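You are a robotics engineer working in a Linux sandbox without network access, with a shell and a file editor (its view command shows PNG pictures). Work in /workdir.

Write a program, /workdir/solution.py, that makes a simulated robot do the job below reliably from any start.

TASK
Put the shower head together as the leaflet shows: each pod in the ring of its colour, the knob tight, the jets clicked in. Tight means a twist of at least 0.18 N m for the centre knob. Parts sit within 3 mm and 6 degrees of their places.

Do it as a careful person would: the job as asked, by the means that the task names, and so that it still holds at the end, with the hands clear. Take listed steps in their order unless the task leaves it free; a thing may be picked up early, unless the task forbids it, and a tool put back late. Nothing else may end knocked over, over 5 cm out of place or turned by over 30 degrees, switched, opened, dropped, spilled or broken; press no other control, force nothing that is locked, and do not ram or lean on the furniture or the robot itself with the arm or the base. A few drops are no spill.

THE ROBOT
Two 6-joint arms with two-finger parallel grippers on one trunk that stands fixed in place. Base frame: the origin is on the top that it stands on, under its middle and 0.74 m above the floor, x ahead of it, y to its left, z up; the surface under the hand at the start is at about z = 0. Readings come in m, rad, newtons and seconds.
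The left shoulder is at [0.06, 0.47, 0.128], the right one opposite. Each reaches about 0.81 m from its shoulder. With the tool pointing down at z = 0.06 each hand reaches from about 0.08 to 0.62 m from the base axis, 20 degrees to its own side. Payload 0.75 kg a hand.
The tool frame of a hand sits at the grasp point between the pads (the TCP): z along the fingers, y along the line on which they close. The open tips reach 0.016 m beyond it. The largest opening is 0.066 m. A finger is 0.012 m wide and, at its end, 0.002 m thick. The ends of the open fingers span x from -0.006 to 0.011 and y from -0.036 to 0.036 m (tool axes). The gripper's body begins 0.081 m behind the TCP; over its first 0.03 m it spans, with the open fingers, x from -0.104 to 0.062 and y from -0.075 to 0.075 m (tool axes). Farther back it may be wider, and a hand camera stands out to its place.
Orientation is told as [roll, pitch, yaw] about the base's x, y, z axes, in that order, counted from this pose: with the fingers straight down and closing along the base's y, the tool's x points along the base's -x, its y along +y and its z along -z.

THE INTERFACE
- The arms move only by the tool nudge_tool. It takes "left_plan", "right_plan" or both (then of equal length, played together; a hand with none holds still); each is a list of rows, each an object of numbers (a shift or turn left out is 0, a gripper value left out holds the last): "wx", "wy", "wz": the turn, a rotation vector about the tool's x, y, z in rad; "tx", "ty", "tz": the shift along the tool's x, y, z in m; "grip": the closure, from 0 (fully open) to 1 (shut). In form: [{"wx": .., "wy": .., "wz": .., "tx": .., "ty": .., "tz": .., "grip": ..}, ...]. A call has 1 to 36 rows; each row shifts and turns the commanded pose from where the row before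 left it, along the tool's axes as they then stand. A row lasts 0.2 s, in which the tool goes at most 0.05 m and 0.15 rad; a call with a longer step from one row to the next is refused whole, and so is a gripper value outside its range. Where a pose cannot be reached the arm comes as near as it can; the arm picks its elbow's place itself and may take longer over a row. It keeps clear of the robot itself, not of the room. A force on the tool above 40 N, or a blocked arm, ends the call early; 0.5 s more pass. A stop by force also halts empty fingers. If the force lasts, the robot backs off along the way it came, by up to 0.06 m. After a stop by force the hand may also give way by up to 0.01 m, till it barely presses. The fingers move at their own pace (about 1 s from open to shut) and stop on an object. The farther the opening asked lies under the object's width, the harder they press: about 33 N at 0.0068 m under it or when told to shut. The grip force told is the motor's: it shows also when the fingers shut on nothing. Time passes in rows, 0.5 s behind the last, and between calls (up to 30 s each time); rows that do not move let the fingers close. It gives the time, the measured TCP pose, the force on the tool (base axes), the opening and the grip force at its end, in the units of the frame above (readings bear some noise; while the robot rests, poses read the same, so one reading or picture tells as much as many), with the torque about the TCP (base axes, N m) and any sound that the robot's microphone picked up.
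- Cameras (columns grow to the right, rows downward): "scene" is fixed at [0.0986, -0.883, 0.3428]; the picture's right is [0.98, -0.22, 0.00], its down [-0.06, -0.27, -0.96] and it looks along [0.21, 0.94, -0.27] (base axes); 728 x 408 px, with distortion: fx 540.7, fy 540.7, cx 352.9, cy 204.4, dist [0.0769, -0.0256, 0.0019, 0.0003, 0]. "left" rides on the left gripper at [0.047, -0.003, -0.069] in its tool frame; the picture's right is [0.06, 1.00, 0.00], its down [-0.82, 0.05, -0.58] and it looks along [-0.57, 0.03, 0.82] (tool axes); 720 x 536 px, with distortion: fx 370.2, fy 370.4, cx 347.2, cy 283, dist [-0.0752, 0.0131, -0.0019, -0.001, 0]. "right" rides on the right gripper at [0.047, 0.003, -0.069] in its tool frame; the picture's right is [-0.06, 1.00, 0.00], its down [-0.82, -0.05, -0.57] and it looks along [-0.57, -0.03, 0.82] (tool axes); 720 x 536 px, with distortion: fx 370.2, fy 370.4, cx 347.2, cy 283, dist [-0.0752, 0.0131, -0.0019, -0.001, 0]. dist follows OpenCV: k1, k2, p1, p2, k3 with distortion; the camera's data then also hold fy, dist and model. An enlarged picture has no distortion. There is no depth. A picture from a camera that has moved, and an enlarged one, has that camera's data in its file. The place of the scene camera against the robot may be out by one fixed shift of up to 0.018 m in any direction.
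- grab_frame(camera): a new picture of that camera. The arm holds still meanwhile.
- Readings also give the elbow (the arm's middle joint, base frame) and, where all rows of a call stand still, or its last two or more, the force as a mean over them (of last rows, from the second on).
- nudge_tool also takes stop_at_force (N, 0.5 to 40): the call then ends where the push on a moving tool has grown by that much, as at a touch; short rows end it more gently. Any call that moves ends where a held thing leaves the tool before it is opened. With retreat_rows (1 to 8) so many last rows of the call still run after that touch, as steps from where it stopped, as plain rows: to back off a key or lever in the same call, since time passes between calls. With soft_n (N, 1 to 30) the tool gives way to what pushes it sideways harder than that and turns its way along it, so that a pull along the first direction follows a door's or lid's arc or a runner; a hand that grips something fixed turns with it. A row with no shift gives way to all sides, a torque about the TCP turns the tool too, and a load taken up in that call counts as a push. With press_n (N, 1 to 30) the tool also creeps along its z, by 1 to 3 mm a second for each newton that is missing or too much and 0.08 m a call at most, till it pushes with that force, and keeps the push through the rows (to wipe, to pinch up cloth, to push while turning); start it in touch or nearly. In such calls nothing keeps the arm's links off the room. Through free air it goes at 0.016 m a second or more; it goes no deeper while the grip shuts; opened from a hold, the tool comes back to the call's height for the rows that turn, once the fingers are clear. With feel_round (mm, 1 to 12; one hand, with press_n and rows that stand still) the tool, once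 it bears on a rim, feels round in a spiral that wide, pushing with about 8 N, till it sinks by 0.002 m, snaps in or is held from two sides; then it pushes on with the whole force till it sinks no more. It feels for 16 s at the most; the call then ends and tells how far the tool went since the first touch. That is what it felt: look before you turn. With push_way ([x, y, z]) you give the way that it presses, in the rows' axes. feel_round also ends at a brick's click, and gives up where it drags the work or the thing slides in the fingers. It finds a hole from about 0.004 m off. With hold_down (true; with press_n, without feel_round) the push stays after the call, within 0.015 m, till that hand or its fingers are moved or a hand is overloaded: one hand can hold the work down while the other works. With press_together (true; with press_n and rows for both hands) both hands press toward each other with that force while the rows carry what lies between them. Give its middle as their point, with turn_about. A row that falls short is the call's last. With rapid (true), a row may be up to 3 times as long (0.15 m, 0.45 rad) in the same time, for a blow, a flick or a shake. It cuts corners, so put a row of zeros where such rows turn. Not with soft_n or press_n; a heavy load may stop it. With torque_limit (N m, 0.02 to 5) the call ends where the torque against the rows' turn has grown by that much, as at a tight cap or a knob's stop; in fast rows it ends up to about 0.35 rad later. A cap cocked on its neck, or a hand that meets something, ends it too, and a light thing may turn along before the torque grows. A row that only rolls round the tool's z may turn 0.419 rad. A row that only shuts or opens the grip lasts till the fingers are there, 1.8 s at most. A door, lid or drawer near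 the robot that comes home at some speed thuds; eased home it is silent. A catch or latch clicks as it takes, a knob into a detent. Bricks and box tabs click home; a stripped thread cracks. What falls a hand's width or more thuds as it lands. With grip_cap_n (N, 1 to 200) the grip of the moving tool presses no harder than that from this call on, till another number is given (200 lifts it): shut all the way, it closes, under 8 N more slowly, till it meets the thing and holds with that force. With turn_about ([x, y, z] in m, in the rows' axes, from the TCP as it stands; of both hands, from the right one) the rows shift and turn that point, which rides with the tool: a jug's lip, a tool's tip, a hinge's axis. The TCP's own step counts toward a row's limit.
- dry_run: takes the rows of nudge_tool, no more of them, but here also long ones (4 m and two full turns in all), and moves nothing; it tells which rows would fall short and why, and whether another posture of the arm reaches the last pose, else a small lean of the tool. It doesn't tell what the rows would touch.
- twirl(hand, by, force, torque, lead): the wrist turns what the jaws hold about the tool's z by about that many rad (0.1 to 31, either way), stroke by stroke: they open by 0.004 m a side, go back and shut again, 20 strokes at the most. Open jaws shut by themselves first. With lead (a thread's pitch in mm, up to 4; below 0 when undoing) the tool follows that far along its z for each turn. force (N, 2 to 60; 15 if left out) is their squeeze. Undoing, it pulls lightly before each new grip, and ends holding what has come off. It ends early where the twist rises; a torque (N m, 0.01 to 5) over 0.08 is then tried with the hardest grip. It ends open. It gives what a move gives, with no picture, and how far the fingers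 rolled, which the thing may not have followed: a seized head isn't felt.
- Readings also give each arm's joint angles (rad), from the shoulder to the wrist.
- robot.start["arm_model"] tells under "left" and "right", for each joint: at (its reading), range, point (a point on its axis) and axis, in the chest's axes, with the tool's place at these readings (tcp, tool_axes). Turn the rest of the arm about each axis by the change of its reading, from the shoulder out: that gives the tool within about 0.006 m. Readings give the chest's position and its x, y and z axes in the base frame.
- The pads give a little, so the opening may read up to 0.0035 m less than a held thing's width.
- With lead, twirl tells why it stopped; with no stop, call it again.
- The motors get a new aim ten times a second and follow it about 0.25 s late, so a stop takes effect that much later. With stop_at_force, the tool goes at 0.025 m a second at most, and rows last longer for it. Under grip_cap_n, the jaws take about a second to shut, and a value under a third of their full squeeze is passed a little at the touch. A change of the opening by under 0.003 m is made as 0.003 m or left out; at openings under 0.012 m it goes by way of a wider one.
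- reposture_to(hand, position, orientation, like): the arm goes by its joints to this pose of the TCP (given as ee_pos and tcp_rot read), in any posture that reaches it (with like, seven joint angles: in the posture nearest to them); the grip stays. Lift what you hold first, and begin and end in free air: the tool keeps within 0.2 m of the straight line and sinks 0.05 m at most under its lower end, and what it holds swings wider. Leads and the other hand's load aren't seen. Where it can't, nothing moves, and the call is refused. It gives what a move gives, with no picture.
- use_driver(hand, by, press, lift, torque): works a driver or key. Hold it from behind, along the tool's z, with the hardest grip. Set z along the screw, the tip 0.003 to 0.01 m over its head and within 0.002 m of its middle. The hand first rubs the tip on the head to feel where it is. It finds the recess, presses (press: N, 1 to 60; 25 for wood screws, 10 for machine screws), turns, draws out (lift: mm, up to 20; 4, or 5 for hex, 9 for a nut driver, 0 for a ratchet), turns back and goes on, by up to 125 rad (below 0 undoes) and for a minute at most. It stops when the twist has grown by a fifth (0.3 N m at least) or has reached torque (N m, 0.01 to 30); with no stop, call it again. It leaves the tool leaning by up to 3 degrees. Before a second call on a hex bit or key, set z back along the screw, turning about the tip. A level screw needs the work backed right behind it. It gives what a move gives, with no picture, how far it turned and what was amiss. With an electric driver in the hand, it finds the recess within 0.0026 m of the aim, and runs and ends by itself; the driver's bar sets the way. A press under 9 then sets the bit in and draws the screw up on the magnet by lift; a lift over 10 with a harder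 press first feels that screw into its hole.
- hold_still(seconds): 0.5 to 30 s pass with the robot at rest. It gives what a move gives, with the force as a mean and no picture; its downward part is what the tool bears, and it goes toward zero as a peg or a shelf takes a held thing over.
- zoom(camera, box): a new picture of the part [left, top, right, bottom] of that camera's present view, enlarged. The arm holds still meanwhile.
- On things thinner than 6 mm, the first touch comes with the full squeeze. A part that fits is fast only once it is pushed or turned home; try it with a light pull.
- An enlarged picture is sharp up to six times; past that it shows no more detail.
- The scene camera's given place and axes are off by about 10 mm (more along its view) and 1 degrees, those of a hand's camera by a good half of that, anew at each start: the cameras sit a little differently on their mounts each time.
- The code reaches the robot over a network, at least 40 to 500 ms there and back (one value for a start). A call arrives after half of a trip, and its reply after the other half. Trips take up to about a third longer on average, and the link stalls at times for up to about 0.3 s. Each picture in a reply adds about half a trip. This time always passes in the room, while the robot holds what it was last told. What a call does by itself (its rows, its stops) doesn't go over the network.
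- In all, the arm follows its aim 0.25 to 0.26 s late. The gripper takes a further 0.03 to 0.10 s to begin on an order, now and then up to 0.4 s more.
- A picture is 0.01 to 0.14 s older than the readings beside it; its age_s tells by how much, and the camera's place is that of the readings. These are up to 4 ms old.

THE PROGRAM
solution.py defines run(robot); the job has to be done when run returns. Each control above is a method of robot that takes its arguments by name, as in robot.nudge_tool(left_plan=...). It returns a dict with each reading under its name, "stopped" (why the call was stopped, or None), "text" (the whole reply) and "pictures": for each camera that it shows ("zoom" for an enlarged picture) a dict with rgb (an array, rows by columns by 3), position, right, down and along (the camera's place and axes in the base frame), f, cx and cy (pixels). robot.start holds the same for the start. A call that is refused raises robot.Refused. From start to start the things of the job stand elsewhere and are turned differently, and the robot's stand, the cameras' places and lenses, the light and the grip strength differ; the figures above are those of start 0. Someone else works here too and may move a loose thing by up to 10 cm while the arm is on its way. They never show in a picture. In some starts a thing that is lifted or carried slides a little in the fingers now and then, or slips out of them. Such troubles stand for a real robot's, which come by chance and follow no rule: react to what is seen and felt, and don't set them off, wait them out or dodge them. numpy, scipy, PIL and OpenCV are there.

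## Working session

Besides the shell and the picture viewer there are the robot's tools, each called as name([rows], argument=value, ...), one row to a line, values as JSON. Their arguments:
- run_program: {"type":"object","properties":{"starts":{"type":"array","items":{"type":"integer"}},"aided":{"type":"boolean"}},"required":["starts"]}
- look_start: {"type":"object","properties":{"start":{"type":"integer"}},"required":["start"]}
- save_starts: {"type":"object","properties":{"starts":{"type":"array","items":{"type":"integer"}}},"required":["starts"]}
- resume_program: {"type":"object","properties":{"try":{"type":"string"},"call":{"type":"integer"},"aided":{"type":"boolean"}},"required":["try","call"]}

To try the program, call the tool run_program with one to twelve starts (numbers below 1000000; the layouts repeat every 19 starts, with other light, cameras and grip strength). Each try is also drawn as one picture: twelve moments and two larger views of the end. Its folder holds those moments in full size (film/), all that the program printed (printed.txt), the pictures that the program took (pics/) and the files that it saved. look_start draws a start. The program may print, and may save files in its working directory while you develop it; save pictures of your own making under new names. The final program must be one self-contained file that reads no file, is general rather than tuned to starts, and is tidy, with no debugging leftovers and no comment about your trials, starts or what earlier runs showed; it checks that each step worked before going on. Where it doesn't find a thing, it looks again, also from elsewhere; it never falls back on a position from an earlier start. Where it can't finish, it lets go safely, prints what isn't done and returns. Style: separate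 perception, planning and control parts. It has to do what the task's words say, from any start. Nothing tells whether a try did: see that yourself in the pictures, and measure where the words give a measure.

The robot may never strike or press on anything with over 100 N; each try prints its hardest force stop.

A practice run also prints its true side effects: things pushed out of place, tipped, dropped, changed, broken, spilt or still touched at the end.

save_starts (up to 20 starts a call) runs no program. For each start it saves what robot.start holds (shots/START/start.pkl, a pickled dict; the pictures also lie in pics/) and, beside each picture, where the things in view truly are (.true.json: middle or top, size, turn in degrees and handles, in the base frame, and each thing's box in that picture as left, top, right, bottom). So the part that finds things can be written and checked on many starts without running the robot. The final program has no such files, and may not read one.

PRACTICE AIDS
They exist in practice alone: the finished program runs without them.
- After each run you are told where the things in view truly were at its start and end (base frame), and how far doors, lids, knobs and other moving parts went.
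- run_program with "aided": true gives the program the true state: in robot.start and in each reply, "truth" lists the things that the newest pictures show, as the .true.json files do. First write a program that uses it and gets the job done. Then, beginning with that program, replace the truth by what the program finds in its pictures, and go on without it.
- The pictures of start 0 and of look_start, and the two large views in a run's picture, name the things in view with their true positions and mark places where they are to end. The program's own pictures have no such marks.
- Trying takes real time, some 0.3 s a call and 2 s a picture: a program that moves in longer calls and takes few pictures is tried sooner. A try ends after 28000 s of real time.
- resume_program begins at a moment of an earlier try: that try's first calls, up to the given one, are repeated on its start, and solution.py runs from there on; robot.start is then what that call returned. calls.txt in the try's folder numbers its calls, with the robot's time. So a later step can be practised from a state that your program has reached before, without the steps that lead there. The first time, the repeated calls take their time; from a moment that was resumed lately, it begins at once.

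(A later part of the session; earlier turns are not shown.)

```bash
cd /workdir; cat > solution.py <<'E'
import numpy as np, time, pickle
from scipy.spatial.transform import Rotation as Rot
R0=np.diag([-1.,1,-1])
def pose(r,h):
    return np.array(r[h+'_ee_pos']), Rot.from_euler('xyz',r[h+'_tcp_rot']).as_matrix()@R0
def rows(p0,Ra,p1,Rb,grip=None,v=0.04,w=0.12):
    rv=Rot.from_matrix(Ra.T@Rb).as_rotvec()
    n=max(1,int(np.ceil(max(np.linalg.norm(p1-p0)/v,np.linalg.norm(rv)/w))))
    out=[];R=Ra
    for i in range(n):
        t=R.T@(p1-p0)/n
        d=dict(tx=t[0],ty=t[1],tz=t[2],wx=rv[0]/n,wy=rv[1]/n,wz=rv[2]/n)
        if grip is not None: d['grip']=grip
        out.append({k:float(x) for k,x in d.items()})
        R=R@Rot.from_rotvec(rv/n).as_matrix()
    return out
def run(robot):
    r=robot.start
    print([m for m in dir(robot) if not m.startswith('__')])
    cmd={h:pose(r,h) for h in ('left','right')}
    def go(h,p,e,grip=None):
        R=Rot.from_euler('xyz',e).as_matrix()@R0
        p=np.array(p,float)
        t=time.time()
        r=robot.nudge_tool(**{h+'_plan':rows(*cmd[h],p,R,grip)})
        cmd[h]=(p,R)
        print('GO',h,p,e,'->',r[h+'_ee_pos'],r[h+'_tcp_rot'],r[h+'_force'],r['stopped'],list(r['pictures']),r['clock'],round(time.time()-t,2))
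        return r
    r=go('left',[0.30,0.25,0.25],[0,0,0])
    print(r['text']); print(r.keys())
    r=go('right',[0.36,-0.17,0.25],[0,-0.55,0])
    t=time.time();r=robot.grab_frame(camera='right');print(time.time()-t,r['text'],r.keys())
    for box in ([200,0,520,238],[200,100,520,338],[200,200,520,438]):
        t=time.time();r=robot.zoom(camera='right',box=box);print(time.time()-t,r['text'],{k:(v if k!='rgb' else v.shape) for k,v in r['pictures']['zoom'].items()})
    r=go('right',[0.36,-0.17,0.25],[0,-0.55,0])
    r=go('right',[0.36,-0.17,0.25],[0,-0.55,0])
    r=go('right',[0.415,-0.07,0.15],[0,0,0])
    r=go('right',[0.415,-0.07,0.15],[0,0,0])
    r=go('right',[0.415,-0.07,0.11],[0,0,0])
    r=go('right',[0.415,-0.07,0.11],[0,0,0],0.8)
    r=robot.hold_still(seconds=1);print(r['text'])
    r=robot.grab_frame(camera='right')
    r=robot.dry_run(right_plan=[dict(tz=0.01,wz=1.0)]);print(r['text'])
    r=go('right',[0.415,-0.07,0.2],[0,0,0],0)
E
```

```text
(no output)
```

run_program(starts=[0], aided=true)

```text
start 0: the program ran to its end; ended at 12 s after 16 calls; force stops 0; side effects: none; picture: runs/002_start0/film.png
truly, at the start (base frame, m): clay bead pod middle [0.229, 0.215, 0.02], turned -23.0 degrees; mineral bead pod middle [0.274, 0.014, 0.02], turned 134.0 degrees; carbon bead pod middle [0.212, 0.065, 0.012], turned 143.0 degrees; flow limiter middle [0.468, 0.138, 0.02], turned 24.0 degrees; channel plate middle [0.475, 0.25, 0.02], turned -6.0 degrees; massage rotor middle [0.408, 0.14, 0.018], turned 179.0 degrees; spray plate middle [0.373, -0.225, 0.019], turned 25.0 degrees; jet nozzle middle [0.275, -0.21, 0.022], turned -90.0 degrees; jet nozzle middle [0.268, -0.146, 0.02], turned -169.0 degrees; jet nozzle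 middle [0.23, -0.21, 0.02], turned 62.0 degrees; jet nozzle middle [0.468, -0.323, 0.02], turned -142.0 degrees; centre knob middle [0.453, -0.377, 0.021], turned -150.0 degrees; shower head body middle [0.354, -0.07, 0.044], turned -90.0 degrees; shower head parts board middle [0.36, -0.07, 0.015], turned -90.0 degrees; shower head leaflet middle [0.618, -0.173, 0.133], turned -88.0 degrees; small yellow t-shirt middle [0.295, 0.417, 0.03], its own corners (two of the hem, then the upper outer ends) [[0.241, 0.401, 0.001], [0.254, 0.463, 0.001], [0.277, 0.512, 0.001], [0.34, 0.399, 0.001]], the middle of its top edge [0.283, 0.468, 0.033], 21% lying open
truly, at the end (base frame, m): clay bead pod middle [0.229, 0.215, 0.02], turned -23.0 degrees; mineral bead pod middle [0.274, 0.014, 0.02], turned 134.0 degrees; carbon bead pod middle [0.212, 0.065, 0.012], turned 143.0 degrees; flow limiter middle [0.468, 0.138, 0.02], turned 24.0 degrees; channel plate middle [0.475, 0.25, 0.02], turned -6.0 degrees; massage rotor middle [0.408, 0.14, 0.018], turned 179.0 degrees; spray plate middle [0.373, -0.225, 0.019], turned 25.0 degrees; jet nozzle middle [0.275, -0.21, 0.022], turned -90.0 degrees; jet nozzle middle [0.268, -0.146, 0.02], turned -169.0 degrees; jet nozzle middle [0.23, -0.21, 0.02], turned 62.0 degrees; jet nozzle middle [0.468, -0.323, 0.02], turned -142.0 degrees; centre knob middle [0.453, -0.377, 0.021], turned -150.0 degrees; shower head body middle [0.354, -0.07, 0.044], turned -90.0 degrees; shower head parts board middle [0.36, -0.07, 0.015], turned -90.0 degrees; shower head leaflet middle [0.618, -0.173, 0.133], turned -88.0 degrees; small yellow t-shirt middle [0.295, 0.417, 0.03], its own corners (two of the hem, then the upper outer ends) [[0.241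, 0.401, 0.001], [0.254, 0.463, 0.001], [0.277, 0.512, 0.001], [0.34, 0.399, 0.001]], the middle of its top edge [0.283, 0.468, 0.033], 21% lying open
0.9985, 0.017 ]), 'down': array([ 0.4084, -0.0369,  0.9121]), 'along': array([ 0.9114, -0.0406, -0.4096]), 'f': 788.5, 'cx': 329.4, 'cy': 635.8, 'age_s': 0.029, 'rgb': (540, 720, 3)}
0.4291238784790039 2.18 times; it has an f, cx and cy of its own {'position': array([ 0.2849, -0.1639,  0.2801]), 'right': array([0.0519, 0.9985, 0.0168]), 'down': array([ 0.408 , -0.0366,  0.9123]), 'along': array([ 0.9116, -0.0405, -0.4092]), 'f': 807.8, 'cx': 329.6, 'cy': 414.5, 'age_s': 0.02, 'rgb': (540, 720, 3)}
0.6257929801940918 2.18 times; it has an f, cx and cy of its own {'position': array([ 0.2849, -0.1638,  0.2799]), 'right': array([0.0517, 0.9985, 0.017 ]), 'down': array([ 0.4078, -0.0367,  0.9123]), 'along': array([ 0.9116, -0.0402, -0.4091]), 'f': 808.7, 'cx': 329.6, 'cy': 187.1, 'age_s': 0.033, 'rgb': (540, 720, 3)}
GO right [ 0.36 -0.17  0.25] [0, -0.55, 0] -> [0.3619, -0.167, 0.2454] [-0.016, -0.536, 0.007] [2.3, 4.3, 1.0] None [] 4.0 0.48
GO right [ 0.36 -0.17  0.25] [0, -0.55, 0] -> [0.3619, -0.167, 0.2454] [-0.016, -0.536, 0.007] [2.6, 2.3, 1.4] None [] 4.8 0.46
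GO right [ 0.415 -0.07   0.15 ] [0, 0, 0] -> [0.4115, -0.0694, 0.1542] [0.002, -0.007, 0.0] [-4.7, -4.3, -1.5] None [] 6.4 1.04
GO right [ 0.415 -0.07   0.15 ] [0, 0, 0] -> [0.4116, -0.0694, 0.154] [0.002, -0.005, 0.0] [-3.9, -4.3, -1.4] None [] 7.2 0.62
GO right [ 0.415 -0.07   0.11 ] [0, 0, 0] -> [0.413, -0.0684, 0.1153] [0.002, -0.005, 0.0] [1.6, 2.4, 1.5] None [] 7.9 0.48
GO right [ 0.415 -0.07   0.11 ] [0, 0, 0] -> [0.4125, -0.0687, 0.1117] [0.0, -0.004, 0.0] [1.6, 2.3, 1.2] None [] 9.3 0.74
clock: 10.8
left_ee_pos: [0.3008, 0.2459, 0.2493]
left_tcp_rot: [0.003, 0.007, 0.001]
left_force: [2.5, -2.8, 2.1]
left_mean force: [2.2, -2.58, 1.54]
left_moment: [0.02, 0.01, 0.05]
left_finger_gap: 0.066
left_gripper_force: 0.1
left_joint angles: [0.749, -0.094, 0.0, 1.609, 0.002, 1.635, 0.749]
left_elbow: [0.0829, 0.449, 0.4318]
right_ee_pos: [0.4125, -0.0687, 0.1117]
right_tcp_rot: [0.0, -0.004, 0.0]
right_force: [1.9, 1.7, 0.5]
right_mean force: [1.79, 2.35, 1.08]
right_moment: [-0.06, 0.04, -0.01]
right_finger_gap: 0.0125
right_gripper_force: 0.1
right_joint angles: [0.85, 0.675, 0.0, 0.941, -0.002, 1.524, 0.85]
right_elbow: [0.214, -0.2941, 0.325]
chest position: [-0.0001, 0.0001, 0.1279]
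chest axes: [[1.0, 0.0, 0.0], [0.0, 1.0, 0.0], [0.0, 0.0, 1.0]]
every row is in reach
GO right [ 0.415 -0.07   0.2  ] [0, 0, 0] -> [0.4129, -0.0688, 0.2008] [0.0, -0.004, 0.0] [-4.7, -5.2, -3.3] None [] 12.1 0.68
```

```bash
cd /workdir; ls runs/002_start0 runs/002_start0/pics runs/002_start0/film; cut -c1-330 runs/002_start0/printed.txt | head -42; cat runs/002_start0/calls.txt | cut -c1-200
```

```text
runs/002_start0:
calls.txt
film
film.png
pics
printed.txt
solution.py

runs/002_start0/film:
00_0s.png
01_0s.png
02_6s.png
03_6s.png
04_6s.png
05_6s.png
06_12s.png
07_12s.png
08_12s.png
09_12s.png
10_12s.png
11_12s.png

runs/002_start0/pics:
000_left.json
000_left.png
000_right.json
000_right.png
000_scene.json
000_scene.png
003_right.json
003_right.png
004_zoom.json
004_zoom.png
005_zoom.json
005_zoom.png
006_zoom.json
006_zoom.png
015_right.json
015_right.png
['Refused', '_answer', '_n', 'start']
GO left [0.3  0.25 0.25] [0, 0, 0] -> [0.3011, 0.2446, 0.2492] [0.003, 0.005, 0.003] [2.9, -2.1, 2.7] None [] 1.4 0.82
clock: 1.4
left_ee_pos: [0.3011, 0.2446, 0.2492]
left_tcp_rot: [0.003, 0.005, 0.003]
left_force: [2.9, -2.1, 2.7]
left_moment: [-0.03, 0.0, 0.0]
left_finger_gap: 0.066
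left_gripper_force: 0.1
left_joint angles: [0.752, -0.093, 0.0, 1.606, 0.002, 1.635, 0.754]
left_elbow: [0.083, 0.448, 0.432]
right_ee_pos: [0.3226, -0.1462, 0.2298]
right_tcp_rot: [-0.009, 0.009, 0.002]
right_force: [-0.4, -1.2, -1.7]
right_moment: [0.02, -0.07, -0.02]
right_finger_gap: 0.066
right_gripper_force: 0.2
right_joint angles: [0.888, 0.208, 0.0, 1.295, 0.002, 1.653, 0.887]
right_elbow: [0.1359, -0.3769, 0.4088]
left joints allow a turn about the tool's z of: [3.665, -2.269]
chest position: [-0.0001, 0.0001, 0.1279]
chest axes: [[1.0, 0.0, 0.0], [0.0, 1.0, 0.0], [0.0, 0.0, 1.0]]
dict_keys(['stopped', 'text', 'clock', 'left_ee_pos', 'left_tcp_rot', 'left_force', 'left_moment', 'left_finger_gap', 'left_gripper_force', 'left_joint angles', 'left_elbow', 'right_ee_pos', 'right_tcp_rot', 'right_force', 'right_moment', 'right_finger_gap', 'right_gripper_force', 'right_joint angles', 'right_elbow', "left joint
GO right [ 0.36 -0.17  0.25] [0, -0.55, 0] -> [0.3616, -0.1667, 0.2452] [-0.014, -0.532, 0.005] [2.5, 3.1, 1.8] None [] 2.9 0.86
0.989159107208252 taken dict_keys(['stopped', 'text', 'taken', 'truth', 'pictures'])
0.5326530933380127 2.13 times; it has an f, cx and cy of its own {'position': array([ 0.2849, -0.1638,  0.2801]), 'right': array([0.052 , 0.9985, 0.017 ]), 'down': array([ 0.4084, -0.0369,  0.9121]), 'along': array([ 0.9114, -0.0406, -0.4096]), 'f': 788.5, 'cx': 329.4, 'cy': 635.8, 'age_s': 0.029, 'rgb': (540, 720, 3)}
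0.4291238784790039 2.18 times; it has an f, cx and cy of its own {'position': array([ 0.2849, -0.1639,  0.2801]), 'right': array([0.0519, 0.9985, 0.0168]), 'down': array([ 0.408 , -0.0366,  0.9123]), 'along': array([ 0.9116, -0.0405, -0.4092]), 'f': 807.8, 'cx': 329.6, 'cy': 414.5, 'age_s': 0.02, 'rgb': (540, 720, 3)}
0.6257929801940918 2.18 times; it has an f, cx and cy of its own {'position': array([ 0.2849, -0.1638,  0.2799]), 'right': array([0.0517, 0.9985, 0.017 ]), 'down': array([ 0.4078, -0.0367,  0.9123]), 'along': array([ 0.9116, -0.0402, -0.4091]), 'f': 808.7, 'cx': 329.6, 'cy': 187.1, 'age_s': 0.033, 'rgb': (540, 720, 3)}
GO right [ 0.36 -0.17  0.25] [0, -0.55, 0] -> [0.3619, -0.167, 0.2454] [-0.016, -0.536, 0.007] [2.3, 4.3, 1.0] None [] 4.0 0.48
GO right [ 0.36 -0.17  0.25] [0, -0.55, 0] -> [0.3619, -0.167, 0.2454] [-0.016, -0.536, 0.007] [2.6, 2.3, 1.4] None [] 4.8 0.46
GO right [ 0.415 -0.07   0.15 ] [0, 0, 0] -> [0.4115, -0.0694, 0.1542] [0.002, -0.007, 0.0] [-4.7, -4.3, -1.5] None [] 6.4 1.04
GO right [ 0.415 -0.07   0.15 ] [0, 0, 0] -> [0.4116, -0.0694, 0.154] [0.002, -0.005, 0.0] [-3.9, -4.3, -1.4] None [] 7.2 0.62
GO right [ 0.415 -0.07   0.11 ] [0, 0, 0] -> [0.413, -0.0684, 0.1153] [0.002, -0.005, 0.0] [1.6, 2.4, 1.5] None [] 7.9 0.48
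GO right [ 0.415 -0.07   0.11 ] [0, 0, 0] -> [0.4125, -0.0687, 0.1117] [0.0, -0.004, 0.0] [1.6, 2.3, 1.2] None [] 9.3 0.74
clock: 10.8
left_ee_pos: [0.3008, 0.2459, 0.2493]
left_tcp_rot: [0.003, 0.007, 0.001]
left_force: [2.5, -2.8, 2.1]
left_mean force: [2.2, -2.58, 1.54]
left_moment: [0.02, 0.01, 0.05]
left_finger_gap: 0.066
left_gripper_force: 0.1
1 1.4 s nudge_tool
2 2.9 s nudge_tool
3 3.0 s grab_frame
4 3.1 s zoom
5 3.1 s zoom
6 3.2 s zoom
7 4.0 s nudge_tool
8 4.8 s nudge_tool
9 6.4 s nudge_tool
10 7.2 s nudge_tool
11 7.9 s nudge_tool
12 9.3 s nudge_tool
13 10.8 s hold_still
14 10.9 s grab_frame
15 10.9 s dry_run
16 12.1 s nudge_tool
```

```bash
cd /workdir; python3 -c "
import cv2,numpy as np
d='runs/002_start0/pics/'
a=[cv2.imread(d+f) for f in ['003_right.png','004_zoom.png','005_zoom.png','006_zoom.png']]
a=[cv2.rotate(cv2.resize(i,(720,540)),cv2.ROTATE_180) for i in a]
cv2.imwrite('v/a.jpg',np.vstack([np.hstack(a[:2]),np.hstack(a[2:])]))
"
```

```text
(no output)
```

View /workdir/v/a.jpg

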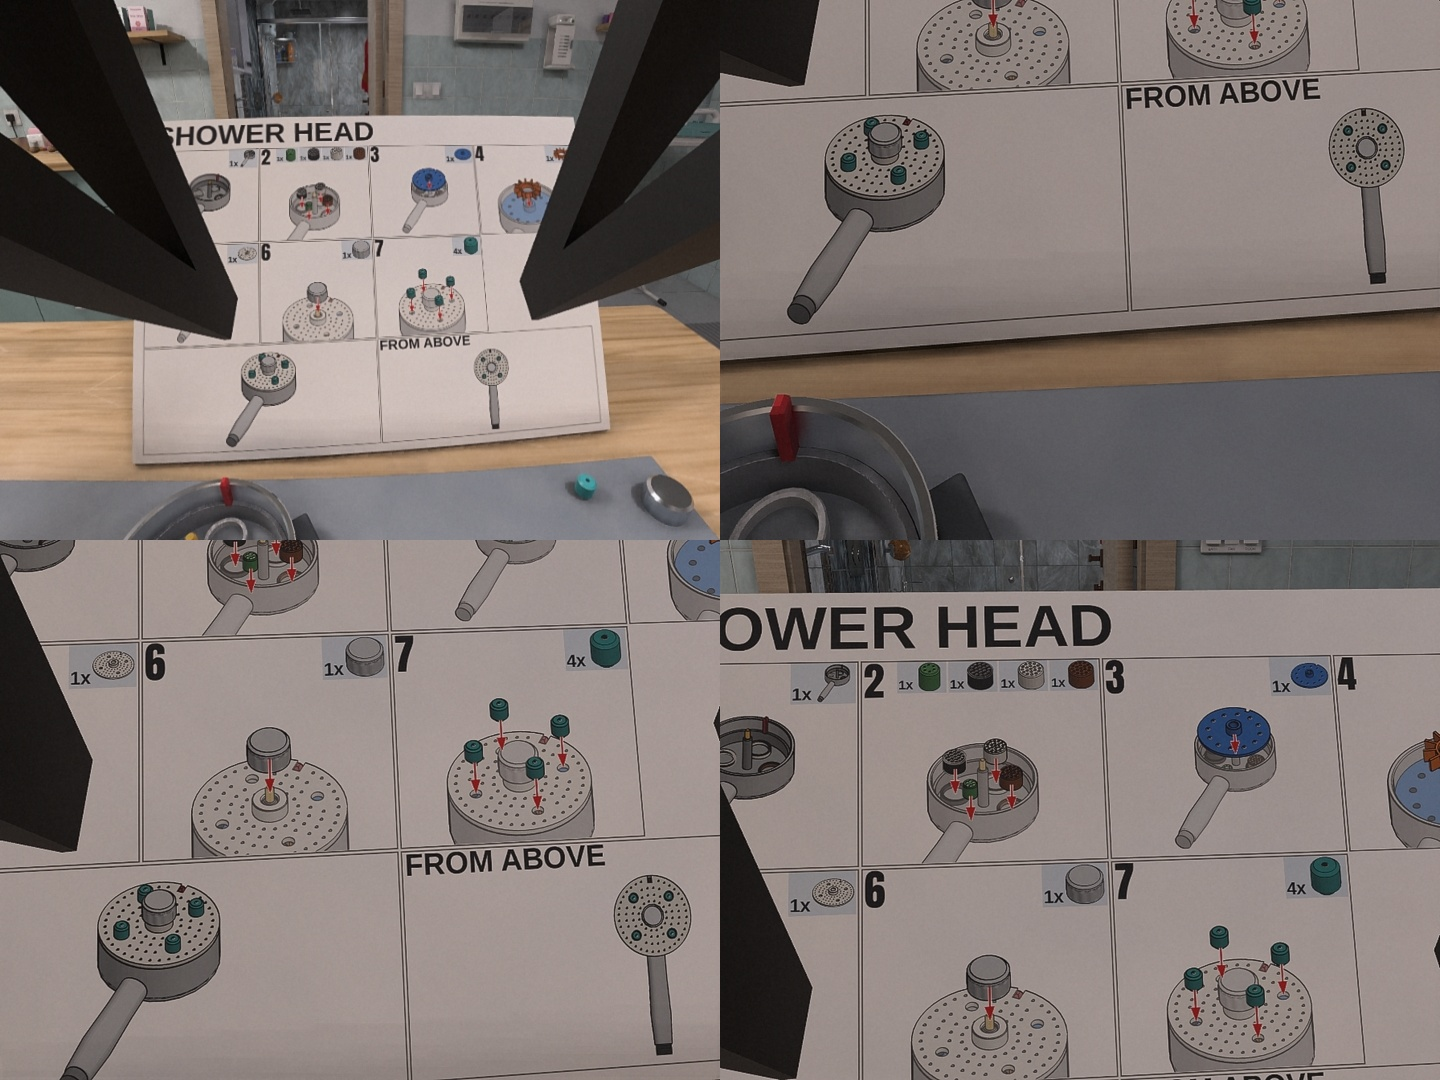

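View /workdir/runs/002_start0/pics/015_right.png

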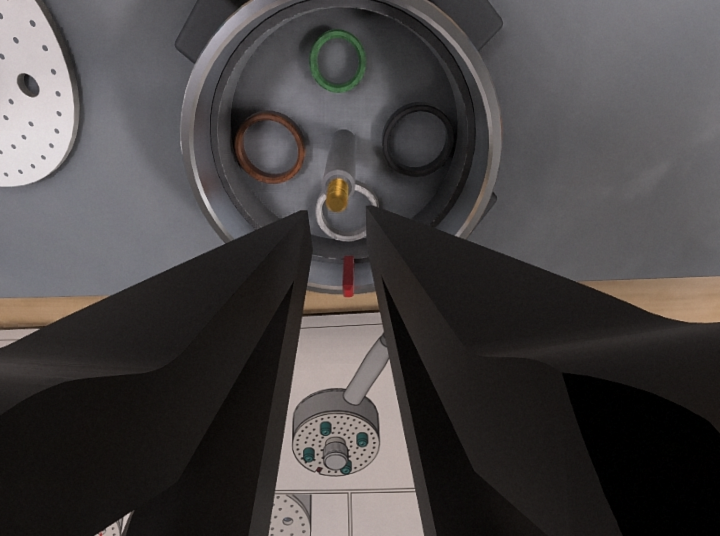

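```bash
cd /workdir; mkdir -p exp; cat > exp/base.py <<'E'
import numpy as np, time, pickle, cv2
from scipy.spatial.transform import Rotation as Rot
np.set_printoptions(precision=4,suppress=True,linewidth=200)
R0=np.diag([-1.,1,-1])
def rot(e): return Rot.from_euler('xyz',e).as_matrix()@R0
def pose(r,h):
    return np.array(r[h+'_ee_pos']), rot(r[h+'_tcp_rot'])
def rows(p0,Ra,p1,Rb,grip=None,v=0.04,w=0.12):
    rv=Rot.from_matrix(Ra.T@Rb).as_rotvec()
    n=max(1,int(np.ceil(max(np.linalg.norm(p1-p0)/v,np.linalg.norm(rv)/w))))
    out=[];R=Ra
    for i in range(n):
        t=R.T@(p1-p0)/n
        d=dict(tx=t[0],ty=t[1],tz=t[2],wx=rv[0]/n,wy=rv[1]/n,wz=rv[2]/n)
        if grip is not None: d['grip']=grip
        out.append({k:float(x) for k,x in d.items()})
        R=R@Rot.from_rotvec(rv/n).as_matrix()
    return out
def proj(pic,P):
    d=np.atleast_2d(P)-pic['position']
    X=d@np.array([pic['right'],pic['down'],pic['along']]).T
    x=X[:,:2]/X[:,2:]
    if 'dist' in pic:
        k1,k2,p1,p2,k3=pic['dist'];r2=(x**2).sum(1,keepdims=True)
        x=x*(1+k1*r2+k2*r2*r2)
    return x*pic['f']+[pic['cx'],pic['cy']]
class X:
    def __init__(s,robot):
        s.robot=robot;s.r=robot.start
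        s.cmd={h:pose(s.r,h) for h in ('left','right')}
        s.log=[];s.pics={}
        s.truth={}
        s.note(s.r)
    def note(s,r):
        t=r.get('truth') or []
        if isinstance(t,dict): t=t.get('things',[])
        s.last_truth=t
    def go(s,h,p,e,grip=None,v=0.04,w=0.12,show=True,**kw):
        R=rot(e) if len(np.shape(e))==1 else e
        p=np.array(p,float)
        r=s.robot.nudge_tool(**{h+'_plan':rows(*s.cmd[h],p,R,grip,v,w)},**kw)
        s.cmd[h]=(p,R);s.r=r
        s.log.append((h,p,R,{k:v for k,v in r.items() if k not in('pictures',)}))
        if show: print('GO',h,p,np.round(Rot.from_matrix(R@R0).as_euler('xyz'),3),'->',r[h+'_ee_pos'],r[h+'_tcp_rot'],r[h+'_force'],r[h+'_finger_gap'],r['stopped'],r['clock'])
        return r
    def grab(s,h,name):
        r=s.robot.grab_frame(camera=h);s.note(r)
        p=r['pictures'][h];p['reading']={k:v for k,v in s.r.items() if k!='pictures'};p['truth']=s.last_truth;p['hand']=h
        s.pics[name]=p;return p
    def zoom(s,h,name,uv,z):
        w,hh=720/z/2,540/z/2
        u=min(max(uv[0],w),720-w);v=min(max(uv[1],hh),536-hh)
        r=s.robot.zoom(camera=h,box=[int(u-w),int(v-hh),int(u+w),int(v+hh)]);s.note(r)
        p=r['pictures']['zoom'];p['reading']={k:v for k,v in s.r.items() if k!='pictures'};p['truth']=s.last_truth;p['hand']=h
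        s.pics[name]=p;return p
    def aim(s,h,P,pitch,yaw,dist,up=0.3):
        R=Rot.from_euler('z',yaw).as_matrix()@rot([0,pitch,0])
        d=np.array([-0.57,0,0.82])+up*np.array([0.82,0,0.57]);d/=np.linalg.norm(d)
        p=np.array(P)-R@(np.array([0.047,0,-0.069])+d*dist)
        return p,R
    def save(s):
        pickle.dump(dict(log=s.log,pics=s.pics,start={k:v for k,v in s.robot.start.items() if k!='pictures'}),open('data.pkl','wb'))
E
cat > exp/e1.py <<'E'
def run(robot):
    x=X(robot)
    print(type(robot.start['truth']))
    L=dict(clay=[0.229,0.215,0.02],mineral=[0.274,0.014,0.02],carbon=[0.212,0.065,0.012],lim=[0.468,0.138,0.02],chan=[0.475,0.25,0.02],rotor=[0.408,0.14,0.018])
    Rr=dict(spray=[0.373,-0.225,0.019],jetr=[0.275,-0.21,0.022],jet=[0.468,-0.323,0.02],knob=[0.453,-0.377,0.021],bowl=[0.415,-0.07,0.04])
    x.go('right',[0.3,-0.35,0.2],[0,0,0])
    for h,D in(('left',L),('right',Rr)):
        for n,P in D.items():
            big=n in('chan','spray','bowl')
            for k,(pitch,dist) in enumerate([(0.25,0.16),(-0.75,0.2)]):
                if k==1 and P[0]<0.3: yaw=-1.2 if h=='left' else 1.2
                else: yaw=0
                p,R=x.aim(h,P,pitch,yaw,dist)
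                x.go(h,x.cmd[h][0]+[0,0,0.03],x.cmd[h][1],show=False)
                x.go(h,p,R)
                pic=x.grab(h,f'{n}{k}')
                x.zoom(h,f'{n}{k}z',proj(pic,P)[0],(1.8 if big else 4)*dist/0.16)
        x.go(h,[0.3,0.35 if h=='left' else -0.35,0.2],[0,0,0])
    x.save()
E
cat exp/base.py exp/e1.py > solution.py
```

```text
(no output)
```

run_program(starts=[0], aided=true)

```text
start 0: the program ran to its end; ended at 84 s after 91 calls; force stops 0; side effects: none; picture: runs/003_start0/film.png
truly, at the start (base frame, m): clay bead pod middle [0.229, 0.215, 0.02], turned -23.0 degrees; mineral bead pod middle [0.274, 0.014, 0.02], turned 134.0 degrees; carbon bead pod middle [0.212, 0.065, 0.012], turned 143.0 degrees; flow limiter middle [0.468, 0.138, 0.02], turned 24.0 degrees; channel plate middle [0.475, 0.25, 0.02], turned -6.0 degrees; massage rotor middle [0.408, 0.14, 0.018], turned 179.0 degrees; spray plate middle [0.373, -0.225, 0.019], turned 25.0 degrees; jet nozzle middle [0.275, -0.21, 0.022], turned -90.0 degrees; jet nozzle middle [0.268, -0.146, 0.02], turned -169.0 degrees; jet nozzle middle [0.23, -0.21, 0.02], turned 62.0 degrees; jet nozzle middle [0.468, -0.323, 0.02], turned -142.0 degrees; centre knob middle [0.453, -0.377, 0.021], turned -150.0 degrees; shower head body middle [0.354, -0.07, 0.044], turned -90.0 degrees; shower head parts board middle [0.36, -0.07, 0.015], turned -90.0 degrees; shower head leaflet middle [0.618, -0.173, 0.133], turned -88.0 degrees; small yellow t-shirt middle [0.295, 0.417, 0.03], its own corners (two of the hem, then the upper outer ends) [[0.241, 0.401, 0.001], [0.254, 0.463, 0.001], [0.277, 0.512, 0.001], [0.34, 0.399, 0.001]], the middle of its top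 edge [0.283, 0.468, 0.033], 21% lying open
truly, at the end (base frame, m): clay bead pod middle [0.229, 0.215, 0.02], turned -23.0 degrees; mineral bead pod middle [0.274, 0.014, 0.02], turned 134.0 degrees; carbon bead pod middle [0.212, 0.065, 0.012], turned 143.0 degrees; flow limiter middle [0.434, 0.074, 0.02], turned 12.0 degrees; channel plate middle [0.475, 0.25, 0.02], turned -6.0 degrees; massage rotor middle [0.408, 0.14, 0.018], turned 179.0 degrees; spray plate middle [0.373, -0.225, 0.019], turned 25.0 degrees; jet nozzle middle [0.275, -0.21, 0.022], turned -90.0 degrees; jet nozzle middle [0.268, -0.146, 0.02], turned -169.0 degrees; jet nozzle middle [0.23, -0.21, 0.02], turned 62.0 degrees; jet nozzle middle [0.468, -0.323, 0.02], turned -142.0 degrees; centre knob middle [0.453, -0.377, 0.021], turned -150.0 degrees; small yellow t-shirt middle [0.295, 0.417, 0.03], its own corners (two of the hem, then the upper outer ends) [[0.241, 0.401, 0.001], [0.254, 0.463, 0.001], [0.277, 0.512, 0.001], [0.34, 0.399, 0.001]], the middle of its top edge [0.283, 0.468, 0.033], 21% lying open; shower head body middle [0.354, -0.07, 0.044], turned -90.0 degrees; shower head parts board middle [0.36, -0.07, 0.015], turned -90.0 degrees; shower head leaflet middle [0.618, -0.173, 0.133], turned -88.0 degrees
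0.0884] [0.007, -0.744, -1.201] [1.0, -1.9, -0.6] 0.066 None 25.1
GO left [0.4859 0.138  0.1012] [0.   0.25 0.  ] -> [0.4857, 0.1377, 0.1051] [-0.013, 0.246, -0.003] [-4.0, 3.6, -1.1] 0.066 None 29.2
GO left [0.3744 0.138  0.0983] [ 0.   -0.75  0.  ] -> [0.3751, 0.1391, 0.0707] [0.016, -0.735, 0.0] [2.4, -3.5, -1.0] 0.066 None 32.7
GO left [0.4929 0.25   0.1012] [0.   0.25 0.  ] -> [0.4912, 0.2513, 0.0819] [-0.004, 0.246, 0.0] [-5.4, 2.7, -0.7] 0.066 None 35.9
GO left [0.3814 0.25   0.0983] [ 0.   -0.75  0.  ] -> [0.3819, 0.2512, 0.0743] [0.0, -0.737, 0.012] [1.6, -2.4, -0.9] 0.066 None 39.2
GO left [0.4259 0.14   0.0992] [0.   0.25 0.  ] -> [0.4243, 0.1425, 0.0814] [-0.004, 0.241, -0.003] [-4.9, 2.6, -1.1] 0.066 None 42.5
GO left [0.3144 0.14   0.0963] [ 0.   -0.75  0.  ] -> [0.3144, 0.1409, 0.0728] [0.012, -0.747, -0.005] [1.3, -3.1, 0.2] 0.066 None 45.9
GO left [0.3  0.35 0.2 ] [0. 0. 0.] -> [0.297, 0.353, 0.1737] [0.0, 0.007, 0.0] [0.0, 0.3, -0.7] 0.066 None 48.0
GO right [ 0.3909 -0.225   0.1002] [0.   0.25 0.  ] -> [0.3892, -0.2275, 0.1039] [0.009, 0.246, 0.002] [-3.0, -2.8, -0.6] 0.066 None 50.5
GO right [ 0.2794 -0.225   0.0973] [ 0.   -0.75  0.  ] -> [0.2817, -0.2241, 0.0973] [0.009, -0.746, -0.012] [1.7, 1.6, -1.1] 0.066 None 53.8
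GO right [ 0.2929 -0.21    0.1032] [0.   0.25 0.  ] -> [0.2918, -0.2105, 0.1064] [0.005, 0.243, 0.001] [-1.9, -1.2, -1.2] 0.066 None 57.2
GO right [ 0.2411 -0.2973  0.1003] [ 0.   -0.75  1.2 ] -> [0.2433, -0.2961, 0.102] [-0.007, -0.756, 1.206] [2.5, 1.3, 0.1] 0.066 None 61.2
GO right [ 0.4859 -0.323   0.1012] [0.   0.25 0.  ] -> [0.4838, -0.3218, 0.1027] [0.016, 0.249, 0.011] [-3.4, -1.4, -1.0] 0.066 None 65.3
GO right [ 0.3744 -0.323   0.0983] [ 0.   -0.75  0.  ] -> [0.3769, -0.3228, 0.0969] [0.002, -0.74, -0.01] [2.4, 1.9, -0.6] 0.066 None 68.7
GO right [ 0.4709 -0.377   0.1022] [0.   0.25 0.  ] -> [0.4683, -0.3756, 0.1041] [0.01, 0.242, 0.007] [-4.7, -0.9, -2.2] 0.066 None 71.9
GO right [ 0.3594 -0.377   0.0993] [ 0.   -0.75  0.  ] -> [0.3612, -0.3762, 0.0989] [0.016, -0.738, -0.028] [1.8, 1.8, 0.1] 0.066 None 75.2
GO right [ 0.4329 -0.07    0.1212] [0.   0.25 0.  ] -> [0.4327, -0.0763, 0.1222] [-0.002, 0.232, -0.007] [-4.0, -2.8, -1.1] 0.066 None 78.6
GO right [ 0.3214 -0.07    0.1183] [ 0.   -0.75  0.  ] -> [0.3215, -0.0745, 0.0822] [-0.021, -0.757, 0.01] [1.2, 3.5, -0.6] 0.066 None 82.1
GO right [ 0.3  -0.35  0.2 ] [0. 0. 0.] -> [0.2972, -0.3549, 0.1663] [-0.003, -0.003, 0.002] [-0.5, -0.5, -2.1] 0.066 None 84.4
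```

```bash
cd /workdir; ls runs/003_start0; python3 -c "
import pickle,numpy as np
np.set_printoptions(precision=4,suppress=True)
d=pickle.load(open('runs/003_start0/data.pkl','rb'))
for i,(h,p,R,r) in enumerate(d['log']):
    extra=[l for l in r['text'].split('\n') if not l.startswith(('left_','right_','chest','clock'))]
    if i<16 or i>42: print(i,h,p,np.array(r[h+'_ee_pos'])-p,r[h+'_joint angles'],r['stopped'],extra)
" | cut -c1-260
```

```text
calls.txt
data.pkl
film
film.png
pics
printed.txt
solution.py
0 right [ 0.3  -0.35  0.2 ] [ 0.0006  0.002  -0.0007] [0.464, -0.283, 0.0, 1.965, 0.005, 1.468, 0.463] None ["right joints allow a turn about the tool's z of: [2.618, -3.491]"]
1 left [0.3309 0.1262 0.2595] [-0.0014  0.0013  0.0003] [0.902, 0.293, 0.0, 1.072, 0.002, 1.785, 0.901] None ["left joints allow a turn about the tool's z of: [3.84, -2.094]"]
2 left [0.2469 0.215  0.1012] [ 0.002  -0.001  -0.0027] [0.822, 0.075, 0.0, 1.948, 0.188, 1.306, 0.757] None ["left joints allow a turn about the tool's z of: [3.665, -2.269]"]
3 left [0.2469 0.215  0.1312] [-0.0018  0.003  -0.0088] [0.819, 0.031, 0.0, 1.918, 0.19, 1.388, 0.764] None ["left joints allow a turn about the tool's z of: [3.84, -2.269]"]
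4 left [0.1951 0.3023 0.0983] [ 0.0026 -0.0017  0.0029] [0.447, -0.792, 0.0, 2.831, 0.84, 0.677, -1.312] None ["left joints allow a turn about the tool's z of: [1.745, -3.142]"]
5 left [0.1951 0.3023 0.1283] [-0.0016  0.0013 -0.0053] [0.431, -0.864, 0.0, 2.772, 0.733, 0.796, -1.173] None ["left joints allow a turn about the tool's z of: [1.92, -4.189]"]
6 left [0.2919 0.014  0.1012] [-0.0009  0.0024  0.0034] [1.021, 0.672, 0.0, 0.99, 0.202, 1.607, 1.011] None ["left joints allow a turn about the tool's z of: [4.014, -1.92]"]
7 left [0.2919 0.014  0.1312] [-0.      0.0017 -0.0006] [1.019, 0.679, 0.0, 0.892, 0.206, 1.703, 1.03] None ["left joints allow a turn about the tool's z of: [4.014, -1.92]"]
8 left [0.2401 0.1013 0.0983] [-0.0011 -0.0011 -0.0039] [1.079, -0.052, 0.0, 2.299, 0.468, 0.187, -0.562] None ["left joints allow a turn about the tool's z of: [2.443, -3.665]"]
9 left [0.2401 0.1013 0.1283] [-0.0023  0.0042 -0.0099] [1.075, -0.119, 0.0, 2.272, 0.305, 0.281, -0.389] None ["left joints allow a turn about the tool's z of: [2.618, -3.491]"]
10 left [0.2299 0.065  0.0932] [0.0001 0.0021 0.003 ] [1.077, 0.398, 0.0, 1.482, 0.213, 1.377, 1.016] None ["left joints allow a turn about the tool's z of: [4.014, -1.92]"]
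11 left [0.2299 0.065  0.1232] [-0.      0.0016 -0.0085] [1.075, 0.4, 0.0, 1.419, 0.216, 1.464, 1.035] None ["left joints allow a turn about the tool's z of: [4.014, -1.92]"]
12 left [0.1781 0.1523 0.0903] [ 0.0011 -0.0005 -0.0019] [1.229, -0.265, 0.0, 2.555, -0.237, 0.112, 0.255] None ["left joints allow a turn about the tool's z of: [3.316, -2.967]"]
13 left [0.1781 0.1523 0.1203] [-0.0001  0.0066 -0.0078] [1.223, -0.356, 0.0, 2.527, -0.106, 0.236, 0.112] None ["left joints allow a turn about the tool's z of: [3.142, -2.967]"]
14 left [0.4859 0.138  0.1012] [-0.0002 -0.0003  0.0039] [0.607, 0.986, 0.0, 0.401, 0.161, 1.948, 0.649] None ["left joints allow a turn about the tool's z of: [3.665, -2.269]"]
15 left [0.4859 0.138  0.1312] [-0.0009 -0.0001 -0.018 ] [0.607, 1.03, 0.0, 0.288, 0.166, 2.023, 0.661] None ['left hand out of reach, approached as far as the arm can: row 1 (row 1: the arm is stretched; short by 0.021 m and 0.0 rad)', "left joints allow a tu
43 right [ 0.4329 -0.07    0.1212] [-0.0002 -0.0063  0.001 ] [0.754, 0.997, 0.0, 0.318, 0.175, 1.991, 0.819] None ['right hand out of reach, approached as far as the arm can: row 9 (row 9: the arm is stretched; short by 0.005 m and 0.017 rad)', "right joints a
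44 right [ 0.4329 -0.07    0.1512] [-0.0006 -0.0066 -0.0245] [0.756, 1.016, 0.0, 0.267, 0.178, 2.021, 0.824] None ['right hand out of reach, approached as far as the arm can: row 1 (row 1: the arm is stretched; short by 0.027 m and 0.0 rad)', "right joints all
45 right [ 0.3214 -0.07    0.1183] [ 0.0001 -0.0045 -0.0361] [1.269, 0.367, 0.0, 1.765, -0.908, 0.99, 1.78] None ["right joints allow a turn about the tool's z of: [1.222, -4.712]"]
46 right [ 0.3  -0.35  0.2 ] [-0.0028 -0.0049 -0.0337] [0.456, -0.291, 0.0, 2.086, -0.005, 1.346, 0.454] None ["right joints allow a turn about the tool's z of: [2.618, -3.491]"]
```

```bash
cd /workdir; cat > exp/mont.py <<'E'
import pickle,sys,cv2,numpy as np
def mont(ims,cols,w=480,rot=True,names=None):
    out=[]
    for k,i in enumerate(ims):
        i=cv2.resize(i,(w,w*3//4),interpolation=cv2.INTER_AREA)
        if rot: i=cv2.rotate(i,cv2.ROTATE_180)
        i=np.ascontiguousarray(i)
        if names: cv2.putText(i,str(names[k]),(4,16),0,0.5,(255,255,0),1)
        out.append(i)
    while len(out)%cols: out.append(np.zeros_like(out[0]))
    return np.vstack([np.hstack(out[i:i+cols]) for i in range(0,len(out),cols)])
if __name__=='__main__':
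    d=pickle.load(open(sys.argv[1]+'/data.pkl','rb'))['pics']
    cols,w=int(sys.argv[2]),int(sys.argv[3])
    n=sys.argv[4:] or list(d)
    cv2.imwrite('v/a.jpg',mont([d[k]['rgb'] for k in n],cols,w,names=n)[...,::-1],[1,92])
E
python3 exp/mont.py runs/003_start0 4 400 clay0z clay1z mineral1z carbon0z carbon1z lim0z rotor0z rotor1z jetr1z jet0z jet1z knob0z knob1z chan0z chan1z spray1z
```

```text
(no output)
```

View /workdir/v/a.jpg

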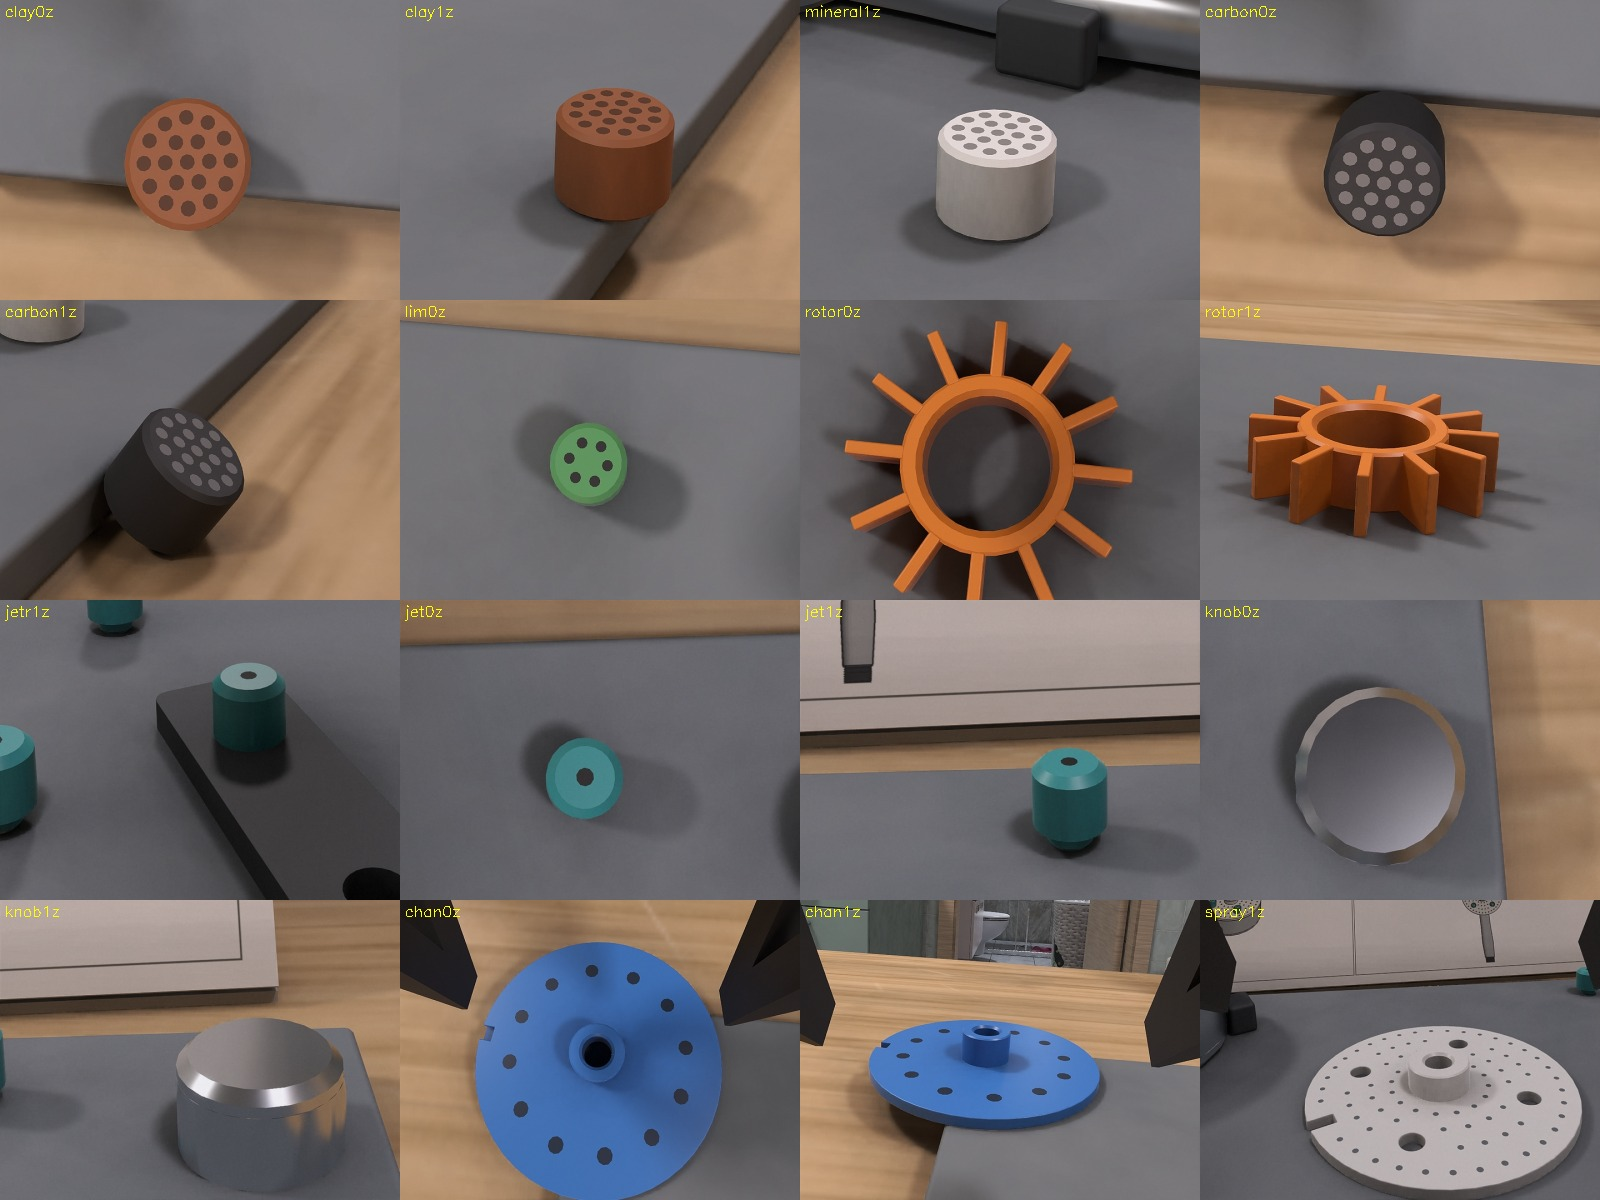

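```bash
cd /workdir; python3 exp/mont.py runs/003_start0 2 720 bowl0z bowl1z spray0z bowl0
```

```text
(no output)
```

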